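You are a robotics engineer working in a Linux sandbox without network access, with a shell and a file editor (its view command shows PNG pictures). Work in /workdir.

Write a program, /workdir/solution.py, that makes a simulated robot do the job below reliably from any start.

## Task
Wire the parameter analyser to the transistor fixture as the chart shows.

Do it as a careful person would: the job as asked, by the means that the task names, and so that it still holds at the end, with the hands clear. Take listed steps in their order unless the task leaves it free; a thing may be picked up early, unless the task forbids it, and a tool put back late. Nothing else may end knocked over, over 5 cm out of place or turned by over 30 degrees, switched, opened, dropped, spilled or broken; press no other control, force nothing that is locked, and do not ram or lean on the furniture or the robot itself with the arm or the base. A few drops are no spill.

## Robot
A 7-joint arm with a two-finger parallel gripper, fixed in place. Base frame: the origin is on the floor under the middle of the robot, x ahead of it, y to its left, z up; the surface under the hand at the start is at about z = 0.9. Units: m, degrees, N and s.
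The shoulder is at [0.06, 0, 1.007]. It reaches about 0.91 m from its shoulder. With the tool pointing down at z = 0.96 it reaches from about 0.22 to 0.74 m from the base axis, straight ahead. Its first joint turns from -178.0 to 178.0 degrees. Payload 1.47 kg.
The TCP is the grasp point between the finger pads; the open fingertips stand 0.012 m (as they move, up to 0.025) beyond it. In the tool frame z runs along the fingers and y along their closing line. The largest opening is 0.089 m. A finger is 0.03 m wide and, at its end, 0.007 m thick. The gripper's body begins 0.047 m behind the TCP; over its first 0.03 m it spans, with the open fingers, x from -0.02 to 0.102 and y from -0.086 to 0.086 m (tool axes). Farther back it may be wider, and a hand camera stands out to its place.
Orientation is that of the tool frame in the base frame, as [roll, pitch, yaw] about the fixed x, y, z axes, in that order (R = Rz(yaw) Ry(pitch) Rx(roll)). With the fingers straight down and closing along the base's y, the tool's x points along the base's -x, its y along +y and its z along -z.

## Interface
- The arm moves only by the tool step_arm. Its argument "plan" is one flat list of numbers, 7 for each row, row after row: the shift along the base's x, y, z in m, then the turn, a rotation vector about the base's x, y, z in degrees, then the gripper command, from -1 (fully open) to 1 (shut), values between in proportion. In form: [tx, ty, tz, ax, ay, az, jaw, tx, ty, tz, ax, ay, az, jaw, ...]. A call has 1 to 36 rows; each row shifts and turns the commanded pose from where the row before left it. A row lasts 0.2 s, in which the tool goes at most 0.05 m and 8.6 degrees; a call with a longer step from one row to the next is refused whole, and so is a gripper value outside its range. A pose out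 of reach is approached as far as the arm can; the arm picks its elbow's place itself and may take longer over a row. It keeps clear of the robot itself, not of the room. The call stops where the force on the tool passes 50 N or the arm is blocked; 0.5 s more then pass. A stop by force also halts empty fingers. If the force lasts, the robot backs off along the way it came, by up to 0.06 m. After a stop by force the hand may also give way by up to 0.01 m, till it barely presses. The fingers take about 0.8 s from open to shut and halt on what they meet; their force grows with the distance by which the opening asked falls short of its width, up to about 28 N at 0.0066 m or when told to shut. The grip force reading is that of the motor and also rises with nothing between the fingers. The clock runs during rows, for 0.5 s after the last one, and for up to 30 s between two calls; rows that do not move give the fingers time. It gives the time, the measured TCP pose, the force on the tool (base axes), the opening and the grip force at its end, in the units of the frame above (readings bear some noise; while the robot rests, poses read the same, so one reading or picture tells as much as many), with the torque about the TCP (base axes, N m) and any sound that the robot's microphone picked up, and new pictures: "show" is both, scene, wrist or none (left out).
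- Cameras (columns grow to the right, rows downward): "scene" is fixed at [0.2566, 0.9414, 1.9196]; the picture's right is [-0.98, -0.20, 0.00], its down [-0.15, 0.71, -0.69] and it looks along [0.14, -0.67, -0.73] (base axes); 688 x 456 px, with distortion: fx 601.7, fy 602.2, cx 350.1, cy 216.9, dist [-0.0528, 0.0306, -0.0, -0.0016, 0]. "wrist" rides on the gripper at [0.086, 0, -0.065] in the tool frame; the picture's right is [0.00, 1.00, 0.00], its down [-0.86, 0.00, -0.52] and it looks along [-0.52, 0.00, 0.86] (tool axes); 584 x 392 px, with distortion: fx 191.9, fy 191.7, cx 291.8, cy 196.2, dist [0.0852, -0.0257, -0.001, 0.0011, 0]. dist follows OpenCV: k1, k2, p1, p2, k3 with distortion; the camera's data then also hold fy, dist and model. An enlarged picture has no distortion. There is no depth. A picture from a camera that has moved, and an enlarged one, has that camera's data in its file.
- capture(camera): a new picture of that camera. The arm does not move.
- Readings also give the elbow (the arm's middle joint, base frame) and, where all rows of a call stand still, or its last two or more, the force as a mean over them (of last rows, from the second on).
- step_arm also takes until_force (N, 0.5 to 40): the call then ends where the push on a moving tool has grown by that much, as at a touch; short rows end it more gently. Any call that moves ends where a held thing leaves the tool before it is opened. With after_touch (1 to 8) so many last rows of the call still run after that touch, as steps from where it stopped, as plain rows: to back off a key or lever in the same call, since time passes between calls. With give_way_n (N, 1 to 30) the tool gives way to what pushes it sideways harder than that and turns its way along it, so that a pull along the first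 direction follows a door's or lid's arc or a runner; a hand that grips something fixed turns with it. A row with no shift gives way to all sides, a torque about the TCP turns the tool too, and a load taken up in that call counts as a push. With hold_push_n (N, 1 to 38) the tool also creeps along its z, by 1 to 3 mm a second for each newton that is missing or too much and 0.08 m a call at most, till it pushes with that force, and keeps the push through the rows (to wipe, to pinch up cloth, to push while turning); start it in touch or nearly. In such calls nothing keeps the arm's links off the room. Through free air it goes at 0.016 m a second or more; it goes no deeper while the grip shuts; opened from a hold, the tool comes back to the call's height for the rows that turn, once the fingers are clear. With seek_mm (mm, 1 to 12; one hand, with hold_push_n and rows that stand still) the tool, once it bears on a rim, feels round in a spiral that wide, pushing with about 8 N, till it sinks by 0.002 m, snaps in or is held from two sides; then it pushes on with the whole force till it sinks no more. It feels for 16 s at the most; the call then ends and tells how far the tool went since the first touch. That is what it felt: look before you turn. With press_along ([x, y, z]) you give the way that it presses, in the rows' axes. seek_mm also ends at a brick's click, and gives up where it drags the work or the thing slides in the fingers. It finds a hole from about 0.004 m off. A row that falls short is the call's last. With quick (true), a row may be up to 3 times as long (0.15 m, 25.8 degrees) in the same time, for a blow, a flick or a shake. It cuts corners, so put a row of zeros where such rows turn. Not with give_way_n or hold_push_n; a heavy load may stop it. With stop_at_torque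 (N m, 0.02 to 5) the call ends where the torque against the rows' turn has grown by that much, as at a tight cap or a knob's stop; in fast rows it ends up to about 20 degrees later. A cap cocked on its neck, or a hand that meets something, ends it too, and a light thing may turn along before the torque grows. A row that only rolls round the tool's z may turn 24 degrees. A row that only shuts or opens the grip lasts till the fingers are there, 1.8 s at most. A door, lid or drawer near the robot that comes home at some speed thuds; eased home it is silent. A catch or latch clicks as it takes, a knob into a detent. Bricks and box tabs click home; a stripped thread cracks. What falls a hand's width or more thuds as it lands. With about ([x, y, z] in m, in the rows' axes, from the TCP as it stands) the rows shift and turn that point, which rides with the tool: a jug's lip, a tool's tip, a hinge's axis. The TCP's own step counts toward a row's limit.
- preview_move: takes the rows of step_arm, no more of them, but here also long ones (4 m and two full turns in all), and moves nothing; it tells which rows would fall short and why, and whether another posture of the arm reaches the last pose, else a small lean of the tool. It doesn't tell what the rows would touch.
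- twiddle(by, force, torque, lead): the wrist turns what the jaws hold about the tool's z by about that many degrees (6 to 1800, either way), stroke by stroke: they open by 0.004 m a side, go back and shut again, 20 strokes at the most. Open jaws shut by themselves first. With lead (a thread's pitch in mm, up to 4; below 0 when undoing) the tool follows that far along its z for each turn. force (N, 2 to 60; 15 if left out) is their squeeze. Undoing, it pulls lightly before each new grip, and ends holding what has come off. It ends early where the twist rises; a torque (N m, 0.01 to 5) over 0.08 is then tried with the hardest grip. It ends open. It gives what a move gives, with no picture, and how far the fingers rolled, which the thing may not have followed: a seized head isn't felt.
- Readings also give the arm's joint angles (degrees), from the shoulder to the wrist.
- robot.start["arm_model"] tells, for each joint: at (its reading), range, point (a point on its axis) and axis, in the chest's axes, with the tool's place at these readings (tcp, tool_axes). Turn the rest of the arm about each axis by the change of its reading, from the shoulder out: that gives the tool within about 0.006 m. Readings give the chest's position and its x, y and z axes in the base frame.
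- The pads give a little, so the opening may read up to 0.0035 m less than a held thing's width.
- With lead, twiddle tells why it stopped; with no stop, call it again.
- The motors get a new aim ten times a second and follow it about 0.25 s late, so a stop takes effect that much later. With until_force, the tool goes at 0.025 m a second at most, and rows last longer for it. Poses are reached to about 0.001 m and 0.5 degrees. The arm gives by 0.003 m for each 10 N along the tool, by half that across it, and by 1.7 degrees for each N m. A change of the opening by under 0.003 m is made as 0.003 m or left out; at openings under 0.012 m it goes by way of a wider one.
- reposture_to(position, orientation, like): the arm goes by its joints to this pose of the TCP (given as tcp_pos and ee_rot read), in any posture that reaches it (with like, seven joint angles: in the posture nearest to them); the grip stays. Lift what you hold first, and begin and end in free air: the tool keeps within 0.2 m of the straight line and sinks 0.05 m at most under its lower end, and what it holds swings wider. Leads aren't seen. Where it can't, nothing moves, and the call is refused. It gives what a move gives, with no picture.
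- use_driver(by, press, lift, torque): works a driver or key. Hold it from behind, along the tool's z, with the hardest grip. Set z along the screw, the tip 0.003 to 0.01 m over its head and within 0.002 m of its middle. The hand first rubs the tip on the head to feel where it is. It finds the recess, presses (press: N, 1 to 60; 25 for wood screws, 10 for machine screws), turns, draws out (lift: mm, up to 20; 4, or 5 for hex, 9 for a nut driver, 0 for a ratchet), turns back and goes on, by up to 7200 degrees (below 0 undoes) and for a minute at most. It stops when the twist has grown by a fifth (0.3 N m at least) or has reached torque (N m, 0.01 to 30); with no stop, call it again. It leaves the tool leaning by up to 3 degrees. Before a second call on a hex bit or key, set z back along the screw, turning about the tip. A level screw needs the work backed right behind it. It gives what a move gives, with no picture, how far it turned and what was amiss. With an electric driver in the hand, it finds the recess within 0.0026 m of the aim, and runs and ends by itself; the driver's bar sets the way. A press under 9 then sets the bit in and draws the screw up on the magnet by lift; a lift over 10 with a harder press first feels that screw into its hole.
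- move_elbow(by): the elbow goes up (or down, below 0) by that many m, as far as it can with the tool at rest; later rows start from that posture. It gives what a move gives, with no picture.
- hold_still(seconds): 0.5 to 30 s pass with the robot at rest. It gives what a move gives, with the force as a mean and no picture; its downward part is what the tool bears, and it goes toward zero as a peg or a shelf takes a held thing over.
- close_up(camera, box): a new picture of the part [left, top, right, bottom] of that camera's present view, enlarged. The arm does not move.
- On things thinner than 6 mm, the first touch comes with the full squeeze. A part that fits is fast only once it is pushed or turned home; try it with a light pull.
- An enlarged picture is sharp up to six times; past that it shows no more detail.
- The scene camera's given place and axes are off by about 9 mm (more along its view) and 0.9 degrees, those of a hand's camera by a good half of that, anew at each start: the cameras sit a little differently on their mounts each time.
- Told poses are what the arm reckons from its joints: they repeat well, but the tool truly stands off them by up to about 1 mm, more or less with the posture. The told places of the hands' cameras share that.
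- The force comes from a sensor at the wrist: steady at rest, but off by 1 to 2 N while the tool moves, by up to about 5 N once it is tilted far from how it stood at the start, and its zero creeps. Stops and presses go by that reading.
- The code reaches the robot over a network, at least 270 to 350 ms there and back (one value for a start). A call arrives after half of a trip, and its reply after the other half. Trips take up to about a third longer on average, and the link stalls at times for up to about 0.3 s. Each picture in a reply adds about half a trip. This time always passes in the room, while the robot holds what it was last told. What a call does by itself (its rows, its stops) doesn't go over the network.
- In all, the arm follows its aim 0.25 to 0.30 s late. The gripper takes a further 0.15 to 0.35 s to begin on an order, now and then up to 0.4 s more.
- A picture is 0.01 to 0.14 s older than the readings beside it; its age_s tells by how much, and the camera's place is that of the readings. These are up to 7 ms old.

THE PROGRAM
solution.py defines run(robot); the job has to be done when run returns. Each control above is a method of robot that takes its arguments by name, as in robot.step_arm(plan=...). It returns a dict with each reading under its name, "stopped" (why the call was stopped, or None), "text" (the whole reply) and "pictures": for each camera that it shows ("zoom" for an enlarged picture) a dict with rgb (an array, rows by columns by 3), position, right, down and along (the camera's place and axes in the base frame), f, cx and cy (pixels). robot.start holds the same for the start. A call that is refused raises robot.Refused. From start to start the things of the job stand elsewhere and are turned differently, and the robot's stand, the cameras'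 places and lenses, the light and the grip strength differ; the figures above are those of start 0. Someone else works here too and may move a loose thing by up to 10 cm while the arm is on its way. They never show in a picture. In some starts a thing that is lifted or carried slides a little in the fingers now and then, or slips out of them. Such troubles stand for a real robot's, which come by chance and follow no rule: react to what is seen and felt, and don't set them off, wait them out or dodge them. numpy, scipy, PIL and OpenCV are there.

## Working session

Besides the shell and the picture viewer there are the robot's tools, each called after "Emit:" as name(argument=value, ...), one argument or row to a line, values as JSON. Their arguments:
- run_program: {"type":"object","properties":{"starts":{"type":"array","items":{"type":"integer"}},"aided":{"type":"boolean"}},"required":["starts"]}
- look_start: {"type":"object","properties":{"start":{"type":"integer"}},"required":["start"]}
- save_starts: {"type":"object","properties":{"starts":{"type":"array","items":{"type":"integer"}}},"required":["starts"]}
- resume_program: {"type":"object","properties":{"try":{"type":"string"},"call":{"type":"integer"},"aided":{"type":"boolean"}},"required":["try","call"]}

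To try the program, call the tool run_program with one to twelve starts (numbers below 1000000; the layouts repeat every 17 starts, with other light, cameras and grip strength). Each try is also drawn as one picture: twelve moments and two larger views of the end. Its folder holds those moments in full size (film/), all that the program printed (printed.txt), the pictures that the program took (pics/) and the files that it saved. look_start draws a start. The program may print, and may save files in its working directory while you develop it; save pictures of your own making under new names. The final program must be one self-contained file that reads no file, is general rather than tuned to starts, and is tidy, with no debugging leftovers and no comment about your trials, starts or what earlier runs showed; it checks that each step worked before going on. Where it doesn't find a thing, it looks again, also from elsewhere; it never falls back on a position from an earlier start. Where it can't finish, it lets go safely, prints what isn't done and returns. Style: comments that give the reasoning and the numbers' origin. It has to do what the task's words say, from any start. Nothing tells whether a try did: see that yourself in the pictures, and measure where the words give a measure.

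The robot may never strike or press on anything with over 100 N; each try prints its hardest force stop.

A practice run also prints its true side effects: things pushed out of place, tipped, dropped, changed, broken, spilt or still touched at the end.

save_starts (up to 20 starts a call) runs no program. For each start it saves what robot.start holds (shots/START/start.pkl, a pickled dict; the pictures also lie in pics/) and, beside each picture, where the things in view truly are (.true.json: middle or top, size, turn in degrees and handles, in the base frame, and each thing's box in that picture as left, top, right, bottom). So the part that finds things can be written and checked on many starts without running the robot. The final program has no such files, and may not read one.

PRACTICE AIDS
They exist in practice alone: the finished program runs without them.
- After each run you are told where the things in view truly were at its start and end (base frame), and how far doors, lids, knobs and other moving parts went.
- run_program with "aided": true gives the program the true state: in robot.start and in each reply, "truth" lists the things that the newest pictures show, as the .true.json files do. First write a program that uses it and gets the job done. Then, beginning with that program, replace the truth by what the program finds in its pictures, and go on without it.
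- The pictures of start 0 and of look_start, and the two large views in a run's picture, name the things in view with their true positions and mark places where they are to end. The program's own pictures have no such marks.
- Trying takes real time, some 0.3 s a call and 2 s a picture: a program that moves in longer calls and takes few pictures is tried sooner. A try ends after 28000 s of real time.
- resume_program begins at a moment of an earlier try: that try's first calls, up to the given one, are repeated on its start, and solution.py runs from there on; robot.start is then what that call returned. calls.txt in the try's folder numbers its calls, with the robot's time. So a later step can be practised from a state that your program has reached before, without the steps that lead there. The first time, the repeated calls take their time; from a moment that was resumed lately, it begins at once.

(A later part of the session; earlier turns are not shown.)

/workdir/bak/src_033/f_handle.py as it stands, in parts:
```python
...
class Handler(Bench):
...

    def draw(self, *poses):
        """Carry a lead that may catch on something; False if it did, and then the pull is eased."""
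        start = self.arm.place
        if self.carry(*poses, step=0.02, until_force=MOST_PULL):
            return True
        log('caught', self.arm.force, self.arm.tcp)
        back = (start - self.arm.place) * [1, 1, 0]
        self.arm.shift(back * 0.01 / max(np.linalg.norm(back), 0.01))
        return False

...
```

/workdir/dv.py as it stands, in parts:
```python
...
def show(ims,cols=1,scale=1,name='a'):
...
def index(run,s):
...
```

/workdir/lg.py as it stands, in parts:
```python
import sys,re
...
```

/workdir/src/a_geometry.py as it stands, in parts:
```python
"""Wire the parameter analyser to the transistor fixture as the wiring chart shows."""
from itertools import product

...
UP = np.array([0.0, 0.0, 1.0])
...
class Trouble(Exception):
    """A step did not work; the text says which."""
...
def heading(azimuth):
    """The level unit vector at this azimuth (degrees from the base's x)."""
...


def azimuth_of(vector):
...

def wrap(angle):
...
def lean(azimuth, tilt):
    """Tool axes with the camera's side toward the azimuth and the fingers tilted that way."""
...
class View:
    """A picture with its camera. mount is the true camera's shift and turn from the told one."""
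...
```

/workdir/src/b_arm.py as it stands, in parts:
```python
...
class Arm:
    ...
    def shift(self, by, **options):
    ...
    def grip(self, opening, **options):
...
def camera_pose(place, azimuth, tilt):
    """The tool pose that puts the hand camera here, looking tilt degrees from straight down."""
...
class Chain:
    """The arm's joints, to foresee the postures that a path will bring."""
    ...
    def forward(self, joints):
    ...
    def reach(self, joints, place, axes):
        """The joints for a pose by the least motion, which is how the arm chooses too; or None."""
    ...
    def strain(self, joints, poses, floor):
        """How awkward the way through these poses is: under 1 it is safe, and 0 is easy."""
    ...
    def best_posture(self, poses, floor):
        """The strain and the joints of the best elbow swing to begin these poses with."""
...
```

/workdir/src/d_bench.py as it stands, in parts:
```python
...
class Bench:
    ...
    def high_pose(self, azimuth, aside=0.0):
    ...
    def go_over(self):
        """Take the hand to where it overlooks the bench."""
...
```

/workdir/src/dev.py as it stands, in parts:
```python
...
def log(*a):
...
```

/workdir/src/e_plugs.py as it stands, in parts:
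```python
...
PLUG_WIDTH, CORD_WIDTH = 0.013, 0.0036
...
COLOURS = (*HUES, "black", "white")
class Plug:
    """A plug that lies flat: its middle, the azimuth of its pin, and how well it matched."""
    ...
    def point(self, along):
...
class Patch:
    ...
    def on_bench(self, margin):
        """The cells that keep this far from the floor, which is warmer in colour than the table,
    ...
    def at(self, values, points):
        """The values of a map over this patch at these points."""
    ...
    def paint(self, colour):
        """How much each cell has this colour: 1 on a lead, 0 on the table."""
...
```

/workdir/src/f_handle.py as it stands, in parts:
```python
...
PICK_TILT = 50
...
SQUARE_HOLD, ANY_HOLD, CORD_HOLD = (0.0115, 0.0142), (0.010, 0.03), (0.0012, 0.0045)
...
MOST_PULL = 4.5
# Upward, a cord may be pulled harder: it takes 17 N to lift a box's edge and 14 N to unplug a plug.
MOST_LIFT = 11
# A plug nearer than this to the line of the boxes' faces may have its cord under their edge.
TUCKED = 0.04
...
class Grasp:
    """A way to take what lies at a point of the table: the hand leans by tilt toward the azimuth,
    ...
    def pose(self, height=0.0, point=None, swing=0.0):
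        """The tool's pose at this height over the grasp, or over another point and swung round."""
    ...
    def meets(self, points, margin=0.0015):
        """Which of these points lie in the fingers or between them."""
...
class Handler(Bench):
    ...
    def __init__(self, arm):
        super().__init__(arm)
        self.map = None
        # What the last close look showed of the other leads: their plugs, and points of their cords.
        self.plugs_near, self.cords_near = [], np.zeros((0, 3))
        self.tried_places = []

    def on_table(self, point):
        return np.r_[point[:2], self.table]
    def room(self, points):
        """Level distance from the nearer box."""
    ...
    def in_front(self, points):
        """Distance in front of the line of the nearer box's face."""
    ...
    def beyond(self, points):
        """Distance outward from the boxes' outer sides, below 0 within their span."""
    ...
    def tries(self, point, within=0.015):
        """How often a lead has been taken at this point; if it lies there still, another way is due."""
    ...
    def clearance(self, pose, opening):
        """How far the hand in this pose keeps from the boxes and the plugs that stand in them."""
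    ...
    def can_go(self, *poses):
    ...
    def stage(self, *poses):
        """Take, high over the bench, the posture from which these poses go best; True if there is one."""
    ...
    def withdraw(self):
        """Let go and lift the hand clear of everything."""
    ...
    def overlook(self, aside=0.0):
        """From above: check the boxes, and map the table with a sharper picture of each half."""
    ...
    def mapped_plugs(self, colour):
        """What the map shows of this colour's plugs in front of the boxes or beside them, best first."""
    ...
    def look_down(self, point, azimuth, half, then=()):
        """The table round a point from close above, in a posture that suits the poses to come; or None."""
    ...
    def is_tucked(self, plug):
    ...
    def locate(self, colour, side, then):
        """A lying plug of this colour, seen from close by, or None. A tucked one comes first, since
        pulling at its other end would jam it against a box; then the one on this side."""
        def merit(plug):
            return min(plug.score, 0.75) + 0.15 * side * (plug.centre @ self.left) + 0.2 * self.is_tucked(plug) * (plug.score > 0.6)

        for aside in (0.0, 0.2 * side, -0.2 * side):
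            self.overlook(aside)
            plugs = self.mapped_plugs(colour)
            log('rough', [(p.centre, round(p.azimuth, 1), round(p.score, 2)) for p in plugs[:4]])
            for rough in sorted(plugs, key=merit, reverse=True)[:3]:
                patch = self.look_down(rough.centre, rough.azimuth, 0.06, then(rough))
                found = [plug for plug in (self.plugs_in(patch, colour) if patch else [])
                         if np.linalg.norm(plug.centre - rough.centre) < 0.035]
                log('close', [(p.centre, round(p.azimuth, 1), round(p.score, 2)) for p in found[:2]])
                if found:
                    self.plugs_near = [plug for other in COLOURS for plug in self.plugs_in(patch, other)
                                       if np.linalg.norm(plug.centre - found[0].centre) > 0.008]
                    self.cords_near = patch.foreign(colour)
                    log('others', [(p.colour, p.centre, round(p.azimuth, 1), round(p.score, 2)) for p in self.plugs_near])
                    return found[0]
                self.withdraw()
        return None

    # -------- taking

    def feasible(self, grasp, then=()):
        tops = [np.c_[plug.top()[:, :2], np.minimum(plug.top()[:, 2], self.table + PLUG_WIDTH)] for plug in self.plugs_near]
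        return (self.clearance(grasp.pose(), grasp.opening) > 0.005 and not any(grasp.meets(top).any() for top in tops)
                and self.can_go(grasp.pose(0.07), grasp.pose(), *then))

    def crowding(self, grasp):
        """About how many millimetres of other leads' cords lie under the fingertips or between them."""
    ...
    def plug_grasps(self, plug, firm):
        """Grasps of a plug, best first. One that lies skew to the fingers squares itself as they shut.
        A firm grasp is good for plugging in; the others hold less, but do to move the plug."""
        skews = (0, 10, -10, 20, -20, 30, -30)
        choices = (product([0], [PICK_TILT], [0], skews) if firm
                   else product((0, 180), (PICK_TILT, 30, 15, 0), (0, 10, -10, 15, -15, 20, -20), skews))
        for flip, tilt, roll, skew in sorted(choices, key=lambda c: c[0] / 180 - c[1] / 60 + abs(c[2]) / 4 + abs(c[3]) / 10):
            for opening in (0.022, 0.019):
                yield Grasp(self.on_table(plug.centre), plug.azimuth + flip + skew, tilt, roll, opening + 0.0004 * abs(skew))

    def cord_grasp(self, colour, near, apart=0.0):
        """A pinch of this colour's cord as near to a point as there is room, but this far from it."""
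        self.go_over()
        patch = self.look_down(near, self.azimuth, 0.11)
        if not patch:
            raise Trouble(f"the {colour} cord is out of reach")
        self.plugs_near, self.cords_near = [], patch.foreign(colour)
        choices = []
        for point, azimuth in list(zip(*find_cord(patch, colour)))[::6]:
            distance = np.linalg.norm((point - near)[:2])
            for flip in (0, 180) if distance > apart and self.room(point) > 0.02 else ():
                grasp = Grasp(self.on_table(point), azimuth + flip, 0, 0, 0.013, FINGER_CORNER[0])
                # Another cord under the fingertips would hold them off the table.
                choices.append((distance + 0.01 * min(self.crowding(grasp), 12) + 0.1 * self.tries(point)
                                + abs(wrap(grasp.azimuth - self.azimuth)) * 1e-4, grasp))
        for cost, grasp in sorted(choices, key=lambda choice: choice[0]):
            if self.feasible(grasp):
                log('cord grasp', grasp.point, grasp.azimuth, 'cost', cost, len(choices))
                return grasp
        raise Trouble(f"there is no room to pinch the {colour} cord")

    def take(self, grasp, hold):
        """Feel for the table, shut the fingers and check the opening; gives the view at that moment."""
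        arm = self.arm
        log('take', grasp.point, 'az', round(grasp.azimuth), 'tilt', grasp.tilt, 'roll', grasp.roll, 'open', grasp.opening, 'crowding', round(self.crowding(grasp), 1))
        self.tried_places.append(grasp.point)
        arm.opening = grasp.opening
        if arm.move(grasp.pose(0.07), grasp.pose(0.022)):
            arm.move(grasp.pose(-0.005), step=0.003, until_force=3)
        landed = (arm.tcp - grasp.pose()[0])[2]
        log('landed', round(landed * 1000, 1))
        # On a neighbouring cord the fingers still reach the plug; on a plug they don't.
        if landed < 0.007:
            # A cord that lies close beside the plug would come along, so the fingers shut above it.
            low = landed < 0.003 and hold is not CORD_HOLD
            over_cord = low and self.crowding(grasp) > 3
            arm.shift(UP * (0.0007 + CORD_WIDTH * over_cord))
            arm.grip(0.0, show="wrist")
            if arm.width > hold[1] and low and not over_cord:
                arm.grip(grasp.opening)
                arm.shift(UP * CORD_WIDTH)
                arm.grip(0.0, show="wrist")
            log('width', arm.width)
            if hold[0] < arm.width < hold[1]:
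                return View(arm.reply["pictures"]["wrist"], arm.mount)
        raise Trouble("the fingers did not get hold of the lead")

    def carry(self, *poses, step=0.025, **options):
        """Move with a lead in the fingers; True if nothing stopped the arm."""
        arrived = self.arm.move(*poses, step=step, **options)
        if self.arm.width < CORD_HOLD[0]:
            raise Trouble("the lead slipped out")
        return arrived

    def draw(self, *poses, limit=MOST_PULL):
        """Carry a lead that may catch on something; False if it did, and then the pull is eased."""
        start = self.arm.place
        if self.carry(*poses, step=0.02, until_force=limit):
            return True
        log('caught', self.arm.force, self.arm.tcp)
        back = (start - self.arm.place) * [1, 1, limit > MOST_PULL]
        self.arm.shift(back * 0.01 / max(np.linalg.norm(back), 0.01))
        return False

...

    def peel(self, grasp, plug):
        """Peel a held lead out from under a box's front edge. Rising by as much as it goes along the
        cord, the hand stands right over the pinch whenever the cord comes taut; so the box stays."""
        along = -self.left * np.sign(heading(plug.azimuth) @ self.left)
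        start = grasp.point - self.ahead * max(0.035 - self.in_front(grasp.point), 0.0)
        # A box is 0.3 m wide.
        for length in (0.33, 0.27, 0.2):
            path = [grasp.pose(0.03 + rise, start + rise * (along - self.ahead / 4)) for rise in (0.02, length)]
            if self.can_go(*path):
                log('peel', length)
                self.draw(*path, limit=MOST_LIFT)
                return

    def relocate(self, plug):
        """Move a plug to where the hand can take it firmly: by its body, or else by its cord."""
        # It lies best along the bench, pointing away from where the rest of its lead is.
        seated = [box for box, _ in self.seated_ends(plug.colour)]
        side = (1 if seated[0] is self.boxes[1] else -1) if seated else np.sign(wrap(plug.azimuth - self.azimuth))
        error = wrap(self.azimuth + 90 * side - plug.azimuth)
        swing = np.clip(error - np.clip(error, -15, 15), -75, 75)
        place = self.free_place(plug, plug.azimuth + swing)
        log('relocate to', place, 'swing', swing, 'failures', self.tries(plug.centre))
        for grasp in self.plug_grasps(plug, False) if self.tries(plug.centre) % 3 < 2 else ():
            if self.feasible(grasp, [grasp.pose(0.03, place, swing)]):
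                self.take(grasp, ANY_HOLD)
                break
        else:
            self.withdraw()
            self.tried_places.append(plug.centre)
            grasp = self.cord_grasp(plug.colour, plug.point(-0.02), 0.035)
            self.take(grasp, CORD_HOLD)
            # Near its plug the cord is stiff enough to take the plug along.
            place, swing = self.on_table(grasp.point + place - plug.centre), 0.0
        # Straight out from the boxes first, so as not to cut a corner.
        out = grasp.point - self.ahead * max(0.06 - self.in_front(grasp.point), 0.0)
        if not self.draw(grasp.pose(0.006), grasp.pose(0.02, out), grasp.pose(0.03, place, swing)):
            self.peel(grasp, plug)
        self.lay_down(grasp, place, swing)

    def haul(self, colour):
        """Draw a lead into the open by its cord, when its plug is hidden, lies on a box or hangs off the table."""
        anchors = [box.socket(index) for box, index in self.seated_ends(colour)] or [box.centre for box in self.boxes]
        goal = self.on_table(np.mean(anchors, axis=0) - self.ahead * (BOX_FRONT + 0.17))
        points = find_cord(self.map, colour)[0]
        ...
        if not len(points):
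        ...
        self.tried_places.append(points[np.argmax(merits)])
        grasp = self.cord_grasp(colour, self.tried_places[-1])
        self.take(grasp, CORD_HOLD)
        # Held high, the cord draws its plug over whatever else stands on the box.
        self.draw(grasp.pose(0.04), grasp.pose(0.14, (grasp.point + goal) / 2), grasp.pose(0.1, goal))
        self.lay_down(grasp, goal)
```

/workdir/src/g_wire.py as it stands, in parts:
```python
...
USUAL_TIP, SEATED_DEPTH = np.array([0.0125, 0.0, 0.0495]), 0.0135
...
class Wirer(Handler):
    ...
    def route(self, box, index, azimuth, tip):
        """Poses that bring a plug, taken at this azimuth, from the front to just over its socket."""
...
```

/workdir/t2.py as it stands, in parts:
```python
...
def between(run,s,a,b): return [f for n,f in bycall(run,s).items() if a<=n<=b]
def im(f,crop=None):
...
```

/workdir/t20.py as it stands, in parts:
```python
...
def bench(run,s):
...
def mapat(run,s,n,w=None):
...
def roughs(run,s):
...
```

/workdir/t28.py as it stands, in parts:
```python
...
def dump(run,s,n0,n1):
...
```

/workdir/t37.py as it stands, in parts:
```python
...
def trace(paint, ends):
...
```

```bash
cd /workdir && cat > t38.py <<'EOF'
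from t37 import *
import pickle,itertools
items=[(33,s) for s in (34,35,36,37,38,39,40,41,42,44,47,48)]+[(34,s) for s in (51,52,53,54,55,56,57,58,59,61,62,65)]+[(32,s) for s in (17,21,22,24,25,26,28,29,30,31,32)]
def load(run,s):
    f=f'/tmp/map_{run}_{s}.pkl'
    if os.path.exists(f): return pickle.load(open(f,'rb'))
    w=mapat(run,s,roughs(run,s)[0][0]); m=w.map; ends={}
    ob=m.on_bench(0.01)
    for c in COLOURS:
        pl=[p for p in w.mapped_plugs(c) if m.at(ob,p.centre)>0.5][:2]
        if len(pl)==2: ends[c]=[[int(round((m.grid[0,0]-p.centre)@heading(m.azimuth+way)/m.cell)) for way in (0,90)] for p in pl]
    d=(m.tone,m.seen,{c:m.paint(c) for c in COLOURS},ends); pickle.dump(d,open(f,'wb')); return d
def decide(tone,seen,paints,ends):
    rows={}; ref={}
    for c,e in ends.items():
        r,k=trace(paints[c],e); rows[c]=np.full(tone.shape[1],np.nan); rows[c][k]=r; ref[c]=np.median(tone[r,k],axis=0)
    out=[]
    for a,b in itertools.combinations(rows,2):
        gap=rows[a]-rows[b]; k=np.flatnonzero(np.abs(gap)<=1)
        if len(k) and np.nanmin(gap)<-1 and np.nanmax(gap)>1:
            d=ref[b]-ref[a]; r=np.int32(np.r_[rows[a][k],rows[b][k]]); kk=np.r_[k,k]; ok=seen[r,kk]
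            if ok.any():
                t=((tone[r,kk]-ref[a])@d/(d@d))[ok]
                out.append((a,b,np.median(t),len(k)))
    return out
if __name__=='__main__':
    for run,s in sorted(items,key=lambda x:x[1]%17):
        d=load(run,s)
        print(f'L{s%17} {s}:',' '.join((f'{a[:3]}<{b[:3]}' if t>0.5 else f'{b[:3]}<{a[:3]}')+f':{abs(t-0.5)+0.5:.2f}/{n}' for a,b,t,n in decide(*d)))
EOF
time python3 t38.py
```

```text
L0 34: whi<yel:1.10/2 bla<gre:0.81/2
L0 51: bla<gre:1.05/1
L0 17: whi<yel:0.92/11 bla<gre:0.78/3
L1 35: bla<gre:1.05/1
L1 52: bla<gre:0.55/4
L2 36: whi<yel:0.92/5 bla<gre:0.85/9
L2 53: whi<yel:0.91/7 bla<gre:0.64/10
L3 37: ora<yel:0.85/3 ora<whi:0.88/2 bla<gre:0.54/4
L3 54: yel<ora:0.50/1 ora<whi:0.93/2 bla<gre:1.15/1
L4 38: gre<ora:0.92/12 yel<whi:0.83/4 blu<bla:1.07/1
L4 55: gre<ora:0.91/12 yel<whi:0.85/3 blu<bla:0.97/1
L4 21: red<ora:0.86/73 red<gre:0.67/1 gre<ora:0.91/10 whi<yel:0.83/41 blu<bla:1.20/1
L5 39: blu<red:1.00/2 gre<ora:0.96/6 ora<blu:0.96/2 ora<bla:0.93/1 whi<yel:0.94/63
L5 56: blu<red:0.88/2 gre<ora:0.96/7 ora<blu:0.95/2 ora<bla:1.04/2 whi<yel:0.97/54
L5 22: blu<red:1.26/1 gre<ora:1.03/9 ora<blu:0.75/1 ora<bla:1.38/1 whi<yel:0.98/57
L6 40: bla<gre:0.68/5
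L6 57: bla<gre:0.74/6
L7 41: gre<ora:0.79/20 blu<bla:0.82/3
L7 58: gre<ora:0.82/23 blu<bla:1.15/4
L7 24: gre<ora:0.89/25 whi<yel:0.74/68 blu<bla:1.75/2
L8 42: ora<gre:0.97/2
L8 59: ora<gre:0.94/2
L8 25: ora<gre:0.96/3 whi<yel:1.29/3
L9 26: red<gre:0.98/2 bla<red:1.00/5 bla<gre:1.20/2
L10 44: bla<gre:1.10/1
L10 61: bla<gre:0.95/8
L11 62: ora<gre:0.97/14 ora<bla:1.00/15 gre<bla:1.00/8
L11 28: ora<gre:0.87/20 ora<bla:0.75/19 gre<bla:1.01/8
L12 29: red<blu:0.92/5 whi<red:1.04/2 whi<ora:0.95/2 whi<blu:0.74/2 whi<bla:0.85/2
L13 47: ora<gre:0.88/2 bla<gre:0.90/3 whi<gre:1.02/4 whi<bla:0.98/6
L13 30: whi<red:0.79/1 ora<gre:0.92/1 whi<ora:0.75/2 bla<gre:0.54/2 whi<gre:1.05/3 whi<blu:0.88/1 whi<bla:1.05/2
L14 48: 
L14 65: 
L14 31: 
L15 32: ora<gre:0.98/3 bla<blu:0.88/6
real	3m18.498s
user	3m17.788s
sys	0m1.402s
```

```bash
cd /workdir && cat > t39.py <<'EOF'
from t20 import *
st=pickle.load(open('shots/0/start.pkl','rb'))
w=bench(34,61); w.__class__=Wirer; w.chain=Chain(st)
def feas(poses):
    return w.chain.best_posture([w.high_pose(azimuth_of(poses[0][1][:,0])),*poses],w.table)[0]
for pt,az in (((0.42,-0.22),-100),((0.45,-0.3),-90),((0.45,0.0),-90),((0.45,0.3),90),((0.45,0.0),90)):
    g=Grasp(np.r_[pt,w.table],az); row=[]
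    for box in w.boxes:
        for i in range(7):
            row.append(feas([g.pose(),g.pose(0.04),*w.route(box,i,az,USUAL_TIP)]))
    print(pt,az,np.round(row,1))
    row=[]
    for box,i in ((w.boxes[0],0),(w.boxes[0],1),(w.boxes[1],5),(w.boxes[1],6)):
        r=w.route(box,i,-az,USUAL_TIP); mid=w.on_table(r[0][0])
        row.append(feas([g.pose(),g.pose(0.04),g.pose(0.12,(g.point+mid)/2,-az),g.pose(0.12,mid,-az-90*np.sign(az)),*r]))
    print('  other way',np.round(row,1))
p=camera_pose(w.ahead*0.3+UP*(w.table+0.46),0,0); print(w.chain.best_posture([w.high_pose(0),p],w.table))
print(w.chain.strain(w.chain.reach(np.array([0,-30,0,100,0,80,0.]),*w.high_pose(0)),[p],w.table))
EOF
time python3 t39.py
```

```text
(0.42, -0.22) -100 [1.9 1.4 1.  0.7 0.4 0.5 0.5 0.  0.  0.  0.  0.  0.1 0. ]
  other way [0.6 0.8 1.4 1.2]
(0.45, -0.3) -90 [1.8 1.3 0.9 0.7 0.5 0.5 0.6 0.  0.  0.  0.  0.  0.  0. ]
  other way [0.9 0.9 1.3 1.2]
(0.45, 0.0) -90 [1.9 1.4 1.  0.7 0.4 0.4 0.4 0.  0.  0.  0.  0.  0.  0. ]
  other way [0.5 0.7 1.4 1.3]
(0.45, 0.3) 90 [0.  0.  0.  0.  0.1 0.1 0.2 0.  0.2 0.1 0.2 0.4 0.6 0.9]
  other way [2.9 2.8 3.1 3. ]
(0.45, 0.0) 90 [0.  0.  0.1 0.2 0.  0.  0.  0.  0.2 0.2 0.2 0.4 0.6 0.8]
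  other way [2.6 2.5 1.5 1.4]
(np.float64(0.3461242727644598), array([  0.6138, -45.544 ,   0.2575, 116.9972,  -0.2749,  77.4282,   0.8489]))
0.346233479373389
real	0m7.261s
user	0m7.392s
sys	0m0.040s
```

```bash
cd /workdir && for r in 032 033 034; do for d in runs/${r}_start*; do awk -v d=$d '/^   \./{pc=lc; lc=$0; next} /slipped out/{split(lc,a," "); print d, "prev:", substr(last,1,40), "|", substr(lc,6,110)} {last=$0}' $d/log.txt; done; done | sed 's/runs\///' | cut -c1-200; grep -h "thud" runs/03[234]_start*/log.txt | wc -l; grep -h -o "stopped in row [0-9]*: [a-z ]*" runs/03[234]_start*/log.txt | sed 's/row [0-9]*//' | sort | uniq -c
```

```text
032_start17 prev: tip [13.2379 -0.     49.1835] | 466 step 830.4 [0.4824, 0.1664, 1.0261] F [-0.4, -0.2, 0.0] w 0.0 q [27, -24, -6, 143, 0, 31, -86] stopped in 
032_start17 prev: tip [12.7707 -0.     49.6399] | 486 step 869.4 [0.4431, 0.1132, 1.0266] F [0.1, -0.1, 0.1] w 0.0 q [53, -35, -37, 138, -8, 53, -113] stopped i
032_start21 prev: tip [10.729   0.     51.1071] | 518 step 1021.5 [0.513, 0.2474, 1.0233] F [-0.6, 0.2, -0.3] w 0.0 q [28, -9, -1, 127, 10, 36, -97] stopped in 
032_start25 prev: width 0.0144 | 193 step 361.2 [0.3009, -0.182, 0.9417] F [0.2, 0.0, 0.0] w 0.0 q [9, -44, -13, 167, -65, 70, 130] stopped in 
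032_start25 prev: width 0.0102 | 207 step 388.3 [0.3017, -0.1844, 0.9433] F [-0.1, 0.2, -0.4] w 0.0 q [9, -44, -13, 167, -66, 70, 130] stopped 
032_start29 prev: tip [12.396 -0.    48.66 ] | 538 step 901.7 [0.5378, 0.2268, 1.0847] F [-1.0, 0.3, -1.0] w 0.0 q [5, -8, 28, 117, -36, 51, -106] stopped in
033_start34 prev: caught [ 0.4  2.8 -0.4] [ 0.5341 -0.2592 | 383 step 732.7 [0.5218, -0.312, 1.0741] F [-0.1, -0.1, 0.2] w 0.0 q [-23, 6, -20, 97, 27, 68, 74] stopped in r
033_start38 prev: caught [ 0.7  3.5 -1.5] [ 0.5572 -0.163  | 211 step 421.6 [0.5393, -0.1936, 1.0721] F [0.0, 0.4, -0.7] w 0.0 q [-13, -8, -13, 116, 16, 52, 101] stopped i
033_start44 prev: width 0.0139 | 839 step 1707.5 [0.3956, 0.2403, 0.9388] F [1.2, 0.5, 0.5] w 0.0 q [-10, 15, 55, 108, -18, 87, 118] stopped in
034_start55 prev: push stuck 15.2:5(1) | 818 step 1437.7 [0.6477, 0.1221, 1.0266] F [-0.8, 0.0, 1.1] w 0.0 q [10, 4, 6, 114, -42, 35, -112]  
034_start57 prev: push stuck 18.2:2(1) | 479 step 909.7 [0.4958, 0.407, 1.0119] F [0.2, 1.0, 0.0] w 0.0 q [33, 2, 7, 120, 37, 23, 126]  
034_start58 prev: push stuck 18.3:2(1) | 992 step 1839.2 [0.6521, 0.2756, 1.0259] F [2.3, 0.5, -0.8] w 0.0 q [21, 18, 14, 94, -48, 52, -100]  
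034_start62 prev: push stuck 18.6:4(2) | 533 step 1030.0 [0.6519, 0.0726, 1.0276] F [-0.1, -1.2, 0.6] w 0.0 q [6, 2, 3, 117, -41, 30, -118]  
034_start62 prev: push stuck 18.4:4(1) | 945 step 1769.6 [0.6519, 0.2626, 1.0266] F [-0.2, -1.1, 0.5] w 0.0 q [21, 17, 12, 96, -47, 50, -100]  
034_start65 prev: peel 0.33 | 718 step 1404.1 [0.4109, 0.0748, 1.0211] F [-1.0, 0.9, 0.8] w 0.0 q [27, -55, -29, 165, 19, 29, -59] stopped i
034_start65 prev: peel 0.33 | 789 step 1623.3 [0.3918, -0.0155, 1.2287] F [-0.6, -0.5, -0.7] w 0.0 q [110, -39, -77, 64, -7, 137, -74] stopp
7
    516 stopped in : the force on the tool changed by as much  
   1959 stopped in : the force on the tool changed by as much a 
     14 stopped in : the held thing left the tool
```

```bash
cd /workdir && cat > t40.py <<'EOF'
from t20 import *
st=pickle.load(open('shots/0/start.pkl','rb'))
w=bench(34,61); w.__class__=Wirer; w.chain=ch=Chain(st); w.plugs_near=[]
q=np.array([12,43,50,83,-66,108,139.]); p,a=ch.forward(q)[:2]; print(p,azimuth_of(a[:,0]),np.degrees(np.arccos(-a[2,2])))
for h in (0.15,0.2,0.25,0.3,0.35,0.4):
    print(h,[round(ch.strain(q,[(np.array([0.55,0.26-min(h,0.25),0.9+h]),ax)],0.9),2) for ax in (a,lean(90,50),lean(90,15),lean(45,50),lean(20,60),lean(0,70))])
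# tucked plug of layout 11
w=bench(34,62); w.__class__=Wirer; w.chain=ch; w.plugs_near=[]
for x in (0.598,0.605):
  pl=Plug('yellow',np.array([x,0.277,0.908]),91,1); print('front',w.in_front(pl.centre),'beyond',w.beyond(pl.centre))
  for flip,tilt,roll,skew in product((0,180),(60,50,30,15,0),(0,10,-10),(0,10,-10,20,-20,30,-30,40,-40)):
    g=Grasp(w.on_table(pl.centre),pl.azimuth+flip+skew,tilt,roll,0.019+0.0004*abs(skew)); c=w.clearance(g.pose(),g.opening)
    if c>0.003: print((flip,tilt,roll,skew),round(c*1000,1),end='; ')
  print()
EOF
time python3 t40.py; python3 lg.py 34 62 205 225 rough | cut -c1-150
```

```text
[0.5431 0.2549 0.9364] -72.15262871891866 49.578307347365175
0.15 [0.0, np.float64(0.94), np.float64(0.26), np.float64(0.73), np.float64(1.26), np.float64(1.3)]
0.2 [0.0, np.float64(0.69), np.float64(0.42), np.float64(0.75), np.float64(1.15), np.float64(1.81)]
0.25 [0.0, np.float64(0.74), np.float64(0.62), np.float64(0.92), np.float64(1.2), np.float64(1.89)]
0.3 [0.0, np.float64(0.81), np.float64(0.68), np.float64(0.95), np.float64(1.11), np.float64(1.39)]
0.35 [0.0, np.float64(0.84), np.float64(0.68), np.float64(0.97), np.float64(1.03), np.float64(1.22)]
0.4 [0.0, np.float64(0.84), inf, np.float64(0.97), np.float64(1.11), np.float64(1.2)]
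front 0.029447287902488975 beyond -0.050355449901313895
(0, 60, 0, -40) 6.9; (0, 60, 10, -40) 3.2; (0, 60, -10, -30) 5.3; (0, 60, -10, -40) 10.8; (0, 50, 0, -40) 3.3; (0, 50, -10, -30) 3.2; (0, 50, -10, -40) 7.6; (180, 60, 0, 20) 6.7; (180, 60, 0, 30) 7.3; (180, 60, 0, 40) 7.4; (180, 60, 10, 20) 9.5; (180, 60, 10, 30) 11.6; (180, 60, 10, 40) 11.2; (180, 60, -10, 30) 3.6; (180, 60, -10, 40) 4.1; (180, 50, 0, 30) 5.1; (180, 50, 0, 40) 4.5; (180, 50, 10, 20) 5.9; (180, 50, 10, 30) 8.9; (180, 50, 10, 40) 7.8; (180, 30, 10, 30) 4.0; 
front 0.022447302484892614 beyond -0.05034116167405271
(0, 60, -10, -40) 3.8; (180, 60, 10, 20) 4.2; (180, 60, 10, 30) 4.6; (180, 60, 10, 40) 4.2; 
205 ===== yellow fixture 5
213 close []
217 close [(([0.598, 0.272, 0.908]), (95.1), 0.9)]
217 others [('white', ([0.525, 0.280, 0.908]), (97.6), 0.91)]
217 relocate to [0.455 0.283 0.900] swing 0.0 failures 0
217 take [0.598 0.272 0.900] az 75 tilt 50 roll -20 open 0.03 crowding 0.0
219 landed -0.4
221 width 0.0
221 TROUBLE the fingers did not get hold of the lead
223 ===== yellow fixture 5
real	0m1.259s
user	0m1.418s
sys	0m0.036s
```

```bash
cd /workdir && python3 lg.py 34 58 563 657 rough | cut -c1-150; python3 lg.py 34 61 937 1040 rough | cut -c1-150 | head -20; python3 lg.py 34 62 617 700 rough | cut -c1-150 | head -16
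```

```text
563 ===== orange analyser 1
571 close [(([0.486, 0.325, 0.908]), (98.0), 0.96)]
571 others [('red', ([0.408, 0.313, 0.908]), (89.5), 0.81)]
571 take [0.486 0.325 0.900] az 98 tilt 50 roll 0 open 0.022 crowding 0.0
573 landed 0.8
575 width 0.013
575 tip [13.069 0. 48.908]
579 touch -0.2
589 push missed 0.2:3(0) 0.3:6(2) 0.2:8(2)
599 push missed 0.3:3(0) 0.3:6(1) 0.3:8(2)
610 push missed 0.5:3(0) 0.3:6(1) 0.4:8(2) 0.4:10(0)
620 push missed 0.7:4(1) 0.6:6(2) 0.6:9(2)
630 push missed 0.3:4(1) 0.4:6(1) 0.4:9(3)
640 push missed 0.5:3(1) 0.4:6(1) 0.4:8(2)
650 push missed 0.4:3(0) 0.4:6(1) 0.4:8(2)
656 TROUBLE the plug did not go into the analyser: missed
657 ===== orange analyser 1
937 ===== red analyser 0
945 close []
949 close []
955 measured fixture [ 0.631 -0.196 0.956 7.879 -0.002] 0.848
962 close []
966 close [(([0.468, 0.027, 0.908]), (70.6), 0.74)]
966 others []
966 take [0.468 0.027 0.900] az 71 tilt 50 roll 0 open 0.022 crowding 39.4
968 landed 6.5
970 width 0.012
970 tip [ 9.286 0. 53.350]
974 touch -1.4
984 push missed 0.4:3(1) 0.3:7(2) 0.4:8(1)
994 push missed 0.1:2(1) 0.1:6(3) 0.2:9(4)
1004 push missed 0.1:3(1) 0.3:6(2) 0.2:8(0)
1015 push missed 0.2:3(1) 0.3:6(2) 0.3:8(2) 0.2:11(2)
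1025 push missed 0.3:3(1) 0.4:5(1) 0.4:9(3)
1040 push missed 2.0:2(2) 4.2:4(1) 4.3:6(1) 4.3:9(2) 4.4:12(1) 4.4:14(1) R 4.6:14(4) 4.6:17(3)
617 ===== white fixture 4
625 close [(([ 0.535 , -0.070, 0.908]), (-126.4), 0.97)]
625 others []
625 take [ 0.535 -0.070 0.900] az -96 tilt 50 roll 0 open 0.034 crowding 11.9
627 landed -0.1
629 width 0.013
629 tip [10.943 -0. 51.849]
633 touch 5.4
644 push missed -0.2:3(1) -0.1:6(0) -0.1:8(1) -0.2:11(1)
654 push missed 0.1:3(1) 0.2:6(1) 0.1:8(1)
665 push missed -0.3:4(0) -0.1:6(2) 0.3:8(2) 0.2:11(2)
675 push missed 0.1:4(2) 0.2:6(3) 0.3:9(2)
685 push missed 0.1:4(1) 0.1:6(3) 0.3:9(2)
696 push missed 0.3:4(2) 0.4:6(2) 0.4:8(1) 0.4:11(2)
```

```bash
cd /workdir && cat > t41.py <<'EOF'
from t20 import *
L=[]
for run,s,a,b in ((34,58,574,576),(34,58,580,589),(34,58,690,700),(34,62,628,630),(34,62,634,644),(34,61,975,984)):
    fs=between(run,s,a,b); print(s,a,[os.path.basename(f) for f in fs])
    L+= [im(f,(200,130,384,254)) for f in fs[:1]]
show(L,3,0.9)
EOF
python3 t41.py
```

```text
58 574 ['629_wrist.png']
58 580 ['636_wrist.png']
58 690 ['750_wrist.png']
62 628 ['687_wrist.png']
62 634 ['694_wrist.png']
61 975 ['1043_wrist.png']
saved (710, 1584, 3)
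```

View /workdir/v/a.png

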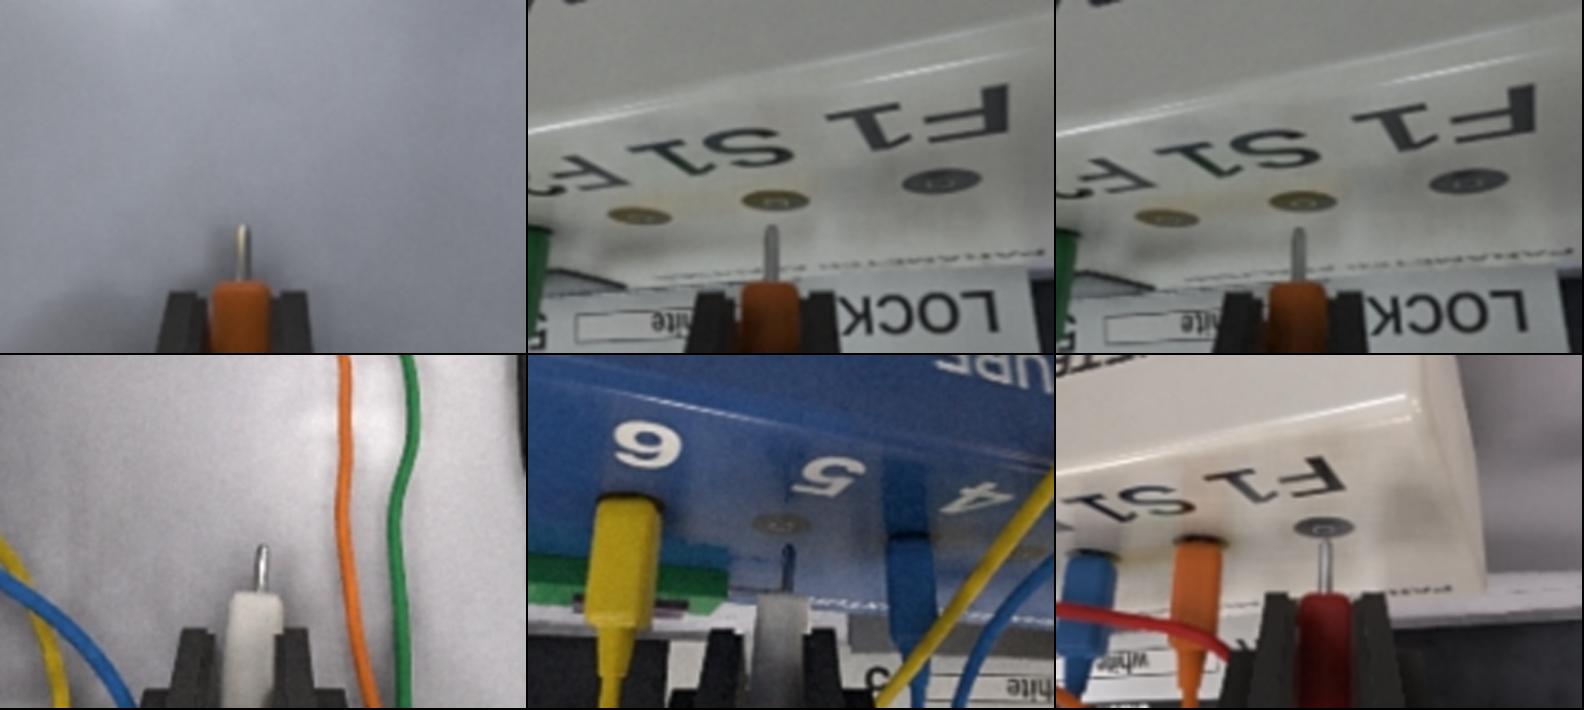

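```bash
cd /workdir && python3 - <<'EOF'
import re
def sub(f,a,b,n=1):
    t=open(f).read(); assert t.count(a)>=1,(f,a); assert n!=1 or t.count(a)==1,(f,a,t.count(a)); open(f,'w').write(t.replace(a,b))
F='src/f_handle.py'
sub(F,'''# Upward, a cord may be pulled harder: it takes 17 N to lift a box's edge and 14 N to unplug a plug.
MOST_LIFT = 11
''','''# Straight up, a cord under a box's edge may be pulled harder: 17 N take the box's weight off it.
MOST_LIFT = 21
''')
sub(F,'''        self.tried_places = []

    def on_table''','''        self.tried_places, self.failed_grasps, self.false_plugs = [], [], []

    def on_table''')
sub(F,'''        def merit(plug):
            return min(plug.score, 0.75) + 0.15 * side * (plug.centre @ self.left) + 0.2 * self.is_tucked(plug) * (plug.score > 0.6)

        for aside in (0.0, 0.2 * side, -0.2 * side):
            self.overlook(aside)
''','''        def merit(plug):
            doubts = sum(other.colour == colour and np.linalg.norm(other.centre - plug.centre) < 0.02 for other in self.false_plugs)
            return (min(plug.score, 0.75) + 0.15 * side * (plug.centre @ self.left) + 0.2 * self.is_tucked(plug) * (plug.score > 0.6)
                    + 0.3 * self.map.at(bench, plug.centre) - 0.15 * doubts)

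        for aside in (0.0, 0.2 * side, -0.2 * side):
            self.overlook(aside)
            bench = self.map.on_bench(0.0)
''')
sub(F,'''                    return found[0]
                self.withdraw()
''','''                    return found[0]
                self.false_plugs.append(rough)
                self.withdraw()
''')
sub(F,'''    def feasible(self, grasp, then=()):
        tops = [np.c_[plug.top()[:, :2], np.minimum(plug.top()[:, 2], self.table + PLUG_WIDTH)] for plug in self.plugs_near]
        return (self.clearance(grasp.pose(), grasp.opening) > 0.005 and not any(grasp.meets(top).any() for top in tops)
                and self.can_go(grasp.pose(0.07), grasp.pose(), *then))
''','''    def promising(self, grasp):
        """Whether the hand has room for a grasp, and none like it has failed."""
        tops = [np.c_[plug.top()[:, :2], np.minimum(plug.top()[:, 2], self.table + PLUG_WIDTH)] for plug in self.plugs_near]
        return (self.clearance(grasp.pose(), grasp.opening) > 0.005 and not any(grasp.meets(top).any() for top in tops)
                and not any(np.linalg.norm(grasp.point - other.point) < 0.005 and abs(wrap(grasp.azimuth - other.azimuth)) < 15
                            for other in self.failed_grasps))
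''')
sub(F,'''        skews = (0, 10, -10, 20, -20, 30, -30)
        choices = (product([0], [PICK_TILT], [0], skews) if firm
                   else product((0, 180), (PICK_TILT, 30, 15, 0), (0, 10, -10, 15, -15, 20, -20), skews))
        for flip, tilt, roll, skew in sorted(choices, key=lambda c: c[0] / 180 - c[1] / 60 + abs(c[2]) / 4 + abs(c[3]) / 10):
            for opening in (0.022, 0.019):
                yield Grasp(self.on_table(plug.centre), plug.azimuth + flip + skew, tilt, roll, opening + 0.0004 * abs(skew))
''','''        def awkwardness(choice):
            flip, tilt, roll, skew = choice
            # Rolled far, one finger only catches the plug's upper edge.
            return flip / 180 + abs(tilt - PICK_TILT) / 60 + (roll / 7) ** 2 + abs(skew) / 10

        choices = (product([0], [PICK_TILT], [0], range(-30, 31, 10)) if firm
                   else product((0, 180), (60, PICK_TILT, 30, 15, 0), (0, 10, -10, 15, -15, 20, -20), range(-40, 41, 10)))
        for flip, tilt, roll, skew in sorted(choices, key=awkwardness):
            for opening in (0.022, 0.019):
                yield Grasp(self.on_table(plug.centre), plug.azimuth + flip + skew, tilt, roll, opening + 0.0004 * abs(skew))
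''')
sub(F,'''        """A pinch of this colour's cord as near to a point as there is room, but this far from it."""
        self.go_over()
        patch = self.look_down(near, self.azimuth, 0.11)
        if not patch:
            raise Trouble(f"the {colour} cord is out of reach")
''','''        """A pinch of this colour's cord as near to a point as there is room, but this far from it; or None."""
        self.go_over()
        patch = self.look_down(near, self.azimuth, 0.11)
        if not patch:
            return None
''')
sub(F,'''            if self.feasible(grasp):
                log('cord grasp', grasp.point, grasp.azimuth, 'cost', cost, len(choices))
                return grasp
        raise Trouble(f"there is no room to pinch the {colour} cord")

    def take(self, grasp, hold):
''','''            if self.promising(grasp) and self.can_go(grasp.pose(0.07), grasp.pose()):
                log('cord grasp', grasp.point, grasp.azimuth, 'cost', cost, len(choices))
                return grasp
        return None

    def take(self, grasp, hold, flatten=False):
''')
sub(F,'''            over_cord = low and self.crowding(grasp) > 3
            arm.shift(UP * (0.0007 + CORD_WIDTH * over_cord))
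            arm.grip(0.0, show="wrist")
            if arm.width > hold[1] and low and not over_cord:
''','''            raised = low and (flatten or self.crowding(grasp) > 3)
            arm.shift(UP * (0.0007 + CORD_WIDTH * raised))
            arm.grip(0.0, show="wrist")
            if arm.width > hold[1] and low and not raised:
''')
sub(F,'''            if hold[0] < arm.width < hold[1]:
                return View(arm.reply["pictures"]["wrist"], arm.mount)
        raise''','''            if hold[0] < arm.width < hold[1]:
                if flatten:
                    # A plug that stands nose-down on its bent cord turns flat between the pads.
                    before = arm.tcp
                    arm.shift(-UP * 0.008, step=0.001, until_force=7, show="wrist")
                    log('flattened', ((before - arm.tcp)[2] * 1000).round(1), arm.force)
                return View(arm.reply["pictures"]["wrist"], arm.mount)
        self.failed_grasps.append(grasp)
        raise''')
sub(F,'''    def draw(self, *poses, limit=MOST_PULL):
        """Carry a lead that may catch on something; False if it did, and then the pull is eased."""
        start = self.arm.place
        if self.carry(*poses, step=0.02, until_force=limit):
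            return True
        log('caught', self.arm.force, self.arm.tcp)
        back = (start - self.arm.place) * [1, 1, limit > MOST_PULL]
''','''    def draw(self, *poses):
        """Carry a lead that may catch on something; False if it did, and then the pull is eased."""
        start = self.arm.place
        if self.carry(*poses, step=0.02, until_force=MOST_PULL):
            return True
        log('caught', self.arm.force, self.arm.tcp)
        back = (start - self.arm.place) * [1, 1, 0]
''')
t=open(F).read()
i=t.index('    def peel(self, grasp, plug):'); j=t.index('    def relocate(self, plug):')
t=t[:i]+'''    def peel(self, grasp):
        """Peel a held lead out from under a box's edge. The slant of the taut cord shows where it is
        pinched; pulled from right above that place, it comes out bit by bit and the box stays."""
        arm, axes = self.arm, grasp.pose()[1]
        self.carry(grasp.pose(0.03))
        zero, onward, heaved = arm.force, None, 0.0
        # A cord is 0.6 m long, and the higher the hand goes, the more it drags the other plug.
        top = ceiling = self.table + 0.4
        for _ in range(30):
            pull, rise, limit = zero - arm.force, UP * 0.05, 6
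            if np.linalg.norm(pull) > 1.5:
                way, held = pull / np.linalg.norm(pull), arm.place + axes[:, 2] * 0.018
                length = (held[2] - self.table) / max(way[2], 0.3)
                pinch = self.on_table(held - length * way)
                onward = -self.left * np.sign(way @ self.left) if onward is None else onward
                # A little in front of the pinch and beyond it, the bend rolls along the edge.
                place = arm.place + pinch - held + length * (0.97 * UP + 0.1 * (onward - self.ahead))
                place[2] = min(place[2], ceiling)
                while self.clearance((place, axes), PLUG_WIDTH) < 0.008:
                    place -= 0.005 * self.ahead
                log('peel', 'pull', pull.round(1), 'pinch', pinch, 'room', self.room(pinch).round(3), 'length', round(length, 3), 'heaved', round(heaved, 3))
                if self.can_go((place, axes)):
                    self.carry((place, axes), step=0.01, until_force=6)
                top = min(arm.place[2] + 0.1, ceiling)
                if way[2] > 0.9 and abs(self.room(pinch)) < 0.03:
                    rise, limit = (UP + onward / 2) * 0.02, MOST_LIFT - np.linalg.norm(zero - arm.force)
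            start = arm.place
            # A cord that stays tight while it rises is lifting the box.
            if start[2] > top - 0.005 or heaved > 0.04 or not self.can_go((start + rise, axes)):
                break
            self.carry((start + rise, axes), step=0.004 if limit > 6 else 0.01, until_force=max(limit, 1))
            heaved += (arm.place - start)[2] * (np.linalg.norm(zero - arm.force) > 10)
        log('peeled', arm.place, (zero - arm.force).round(1))

'''+t[j:]
open(F,'w').write(t)
sub(F,'''        for grasp in self.plug_grasps(plug, False) if self.tries(plug.centre) % 3 < 2 else ():
            if self.feasible(grasp, [grasp.pose(0.03, place, swing)]):
                self.take(grasp, ANY_HOLD)
                break
        else:
            self.withdraw()
            self.tried_places.append(plug.centre)
            grasp = self.cord_grasp(plug.colour, plug.point(-0.02), 0.035)
            self.take(grasp, CORD_HOLD)
''','''        grasps = filter(self.promising, self.plug_grasps(plug, False))
        for grasp in islice(grasps, 30 if self.tries(plug.centre) % 3 < 2 else 0):
            poses = grasp.pose(0.07), grasp.pose(), grasp.pose(0.03, place, swing)
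            if self.can_go(*poses) or self.stage(*poses):
                self.take(grasp, ANY_HOLD)
                break
        else:
            self.withdraw()
            self.tried_places.append(plug.centre)
            grasp = self.cord_grasp(plug.colour, plug.point(-0.02), 0.035)
            if not grasp:
                self.withdraw()
                return self.haul(plug.colour)
            self.take(grasp, CORD_HOLD)
''')
sub(F,'''            self.peel(grasp, plug)
''','''            self.peel(grasp)
''')
sub(F,'''        grasp = self.cord_grasp(colour, self.tried_places[-1])
        self.take(grasp, CORD_HOLD)
        # Held high, the cord draws its plug over whatever else stands on the box.
        self.draw(grasp.pose(0.04), grasp.pose(0.14, (grasp.point + goal) / 2), grasp.pose(0.1, goal))
''','''        grasp = self.cord_grasp(colour, self.tried_places[-1])
        if not grasp:
            raise Trouble(f"there is no room to pinch the {colour} cord")
        self.take(grasp, CORD_HOLD)
        # Held high, the cord draws its plug over whatever else stands on the box.
        if not self.draw(grasp.pose(0.04), grasp.pose(0.14, (grasp.point + goal) / 2), grasp.pose(0.1, goal)):
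            self.peel(grasp)
''')
sub('src/a_geometry.py','from itertools import product','from itertools import combinations, islice, product')
EOF
grep -n "feasible" src/*.py
```

```text
src/g_wire.py:136:        grasp = next((grasp for grasp in self.plug_grasps(plug, True) if ready and self.feasible(grasp, onward(grasp))), None)
```

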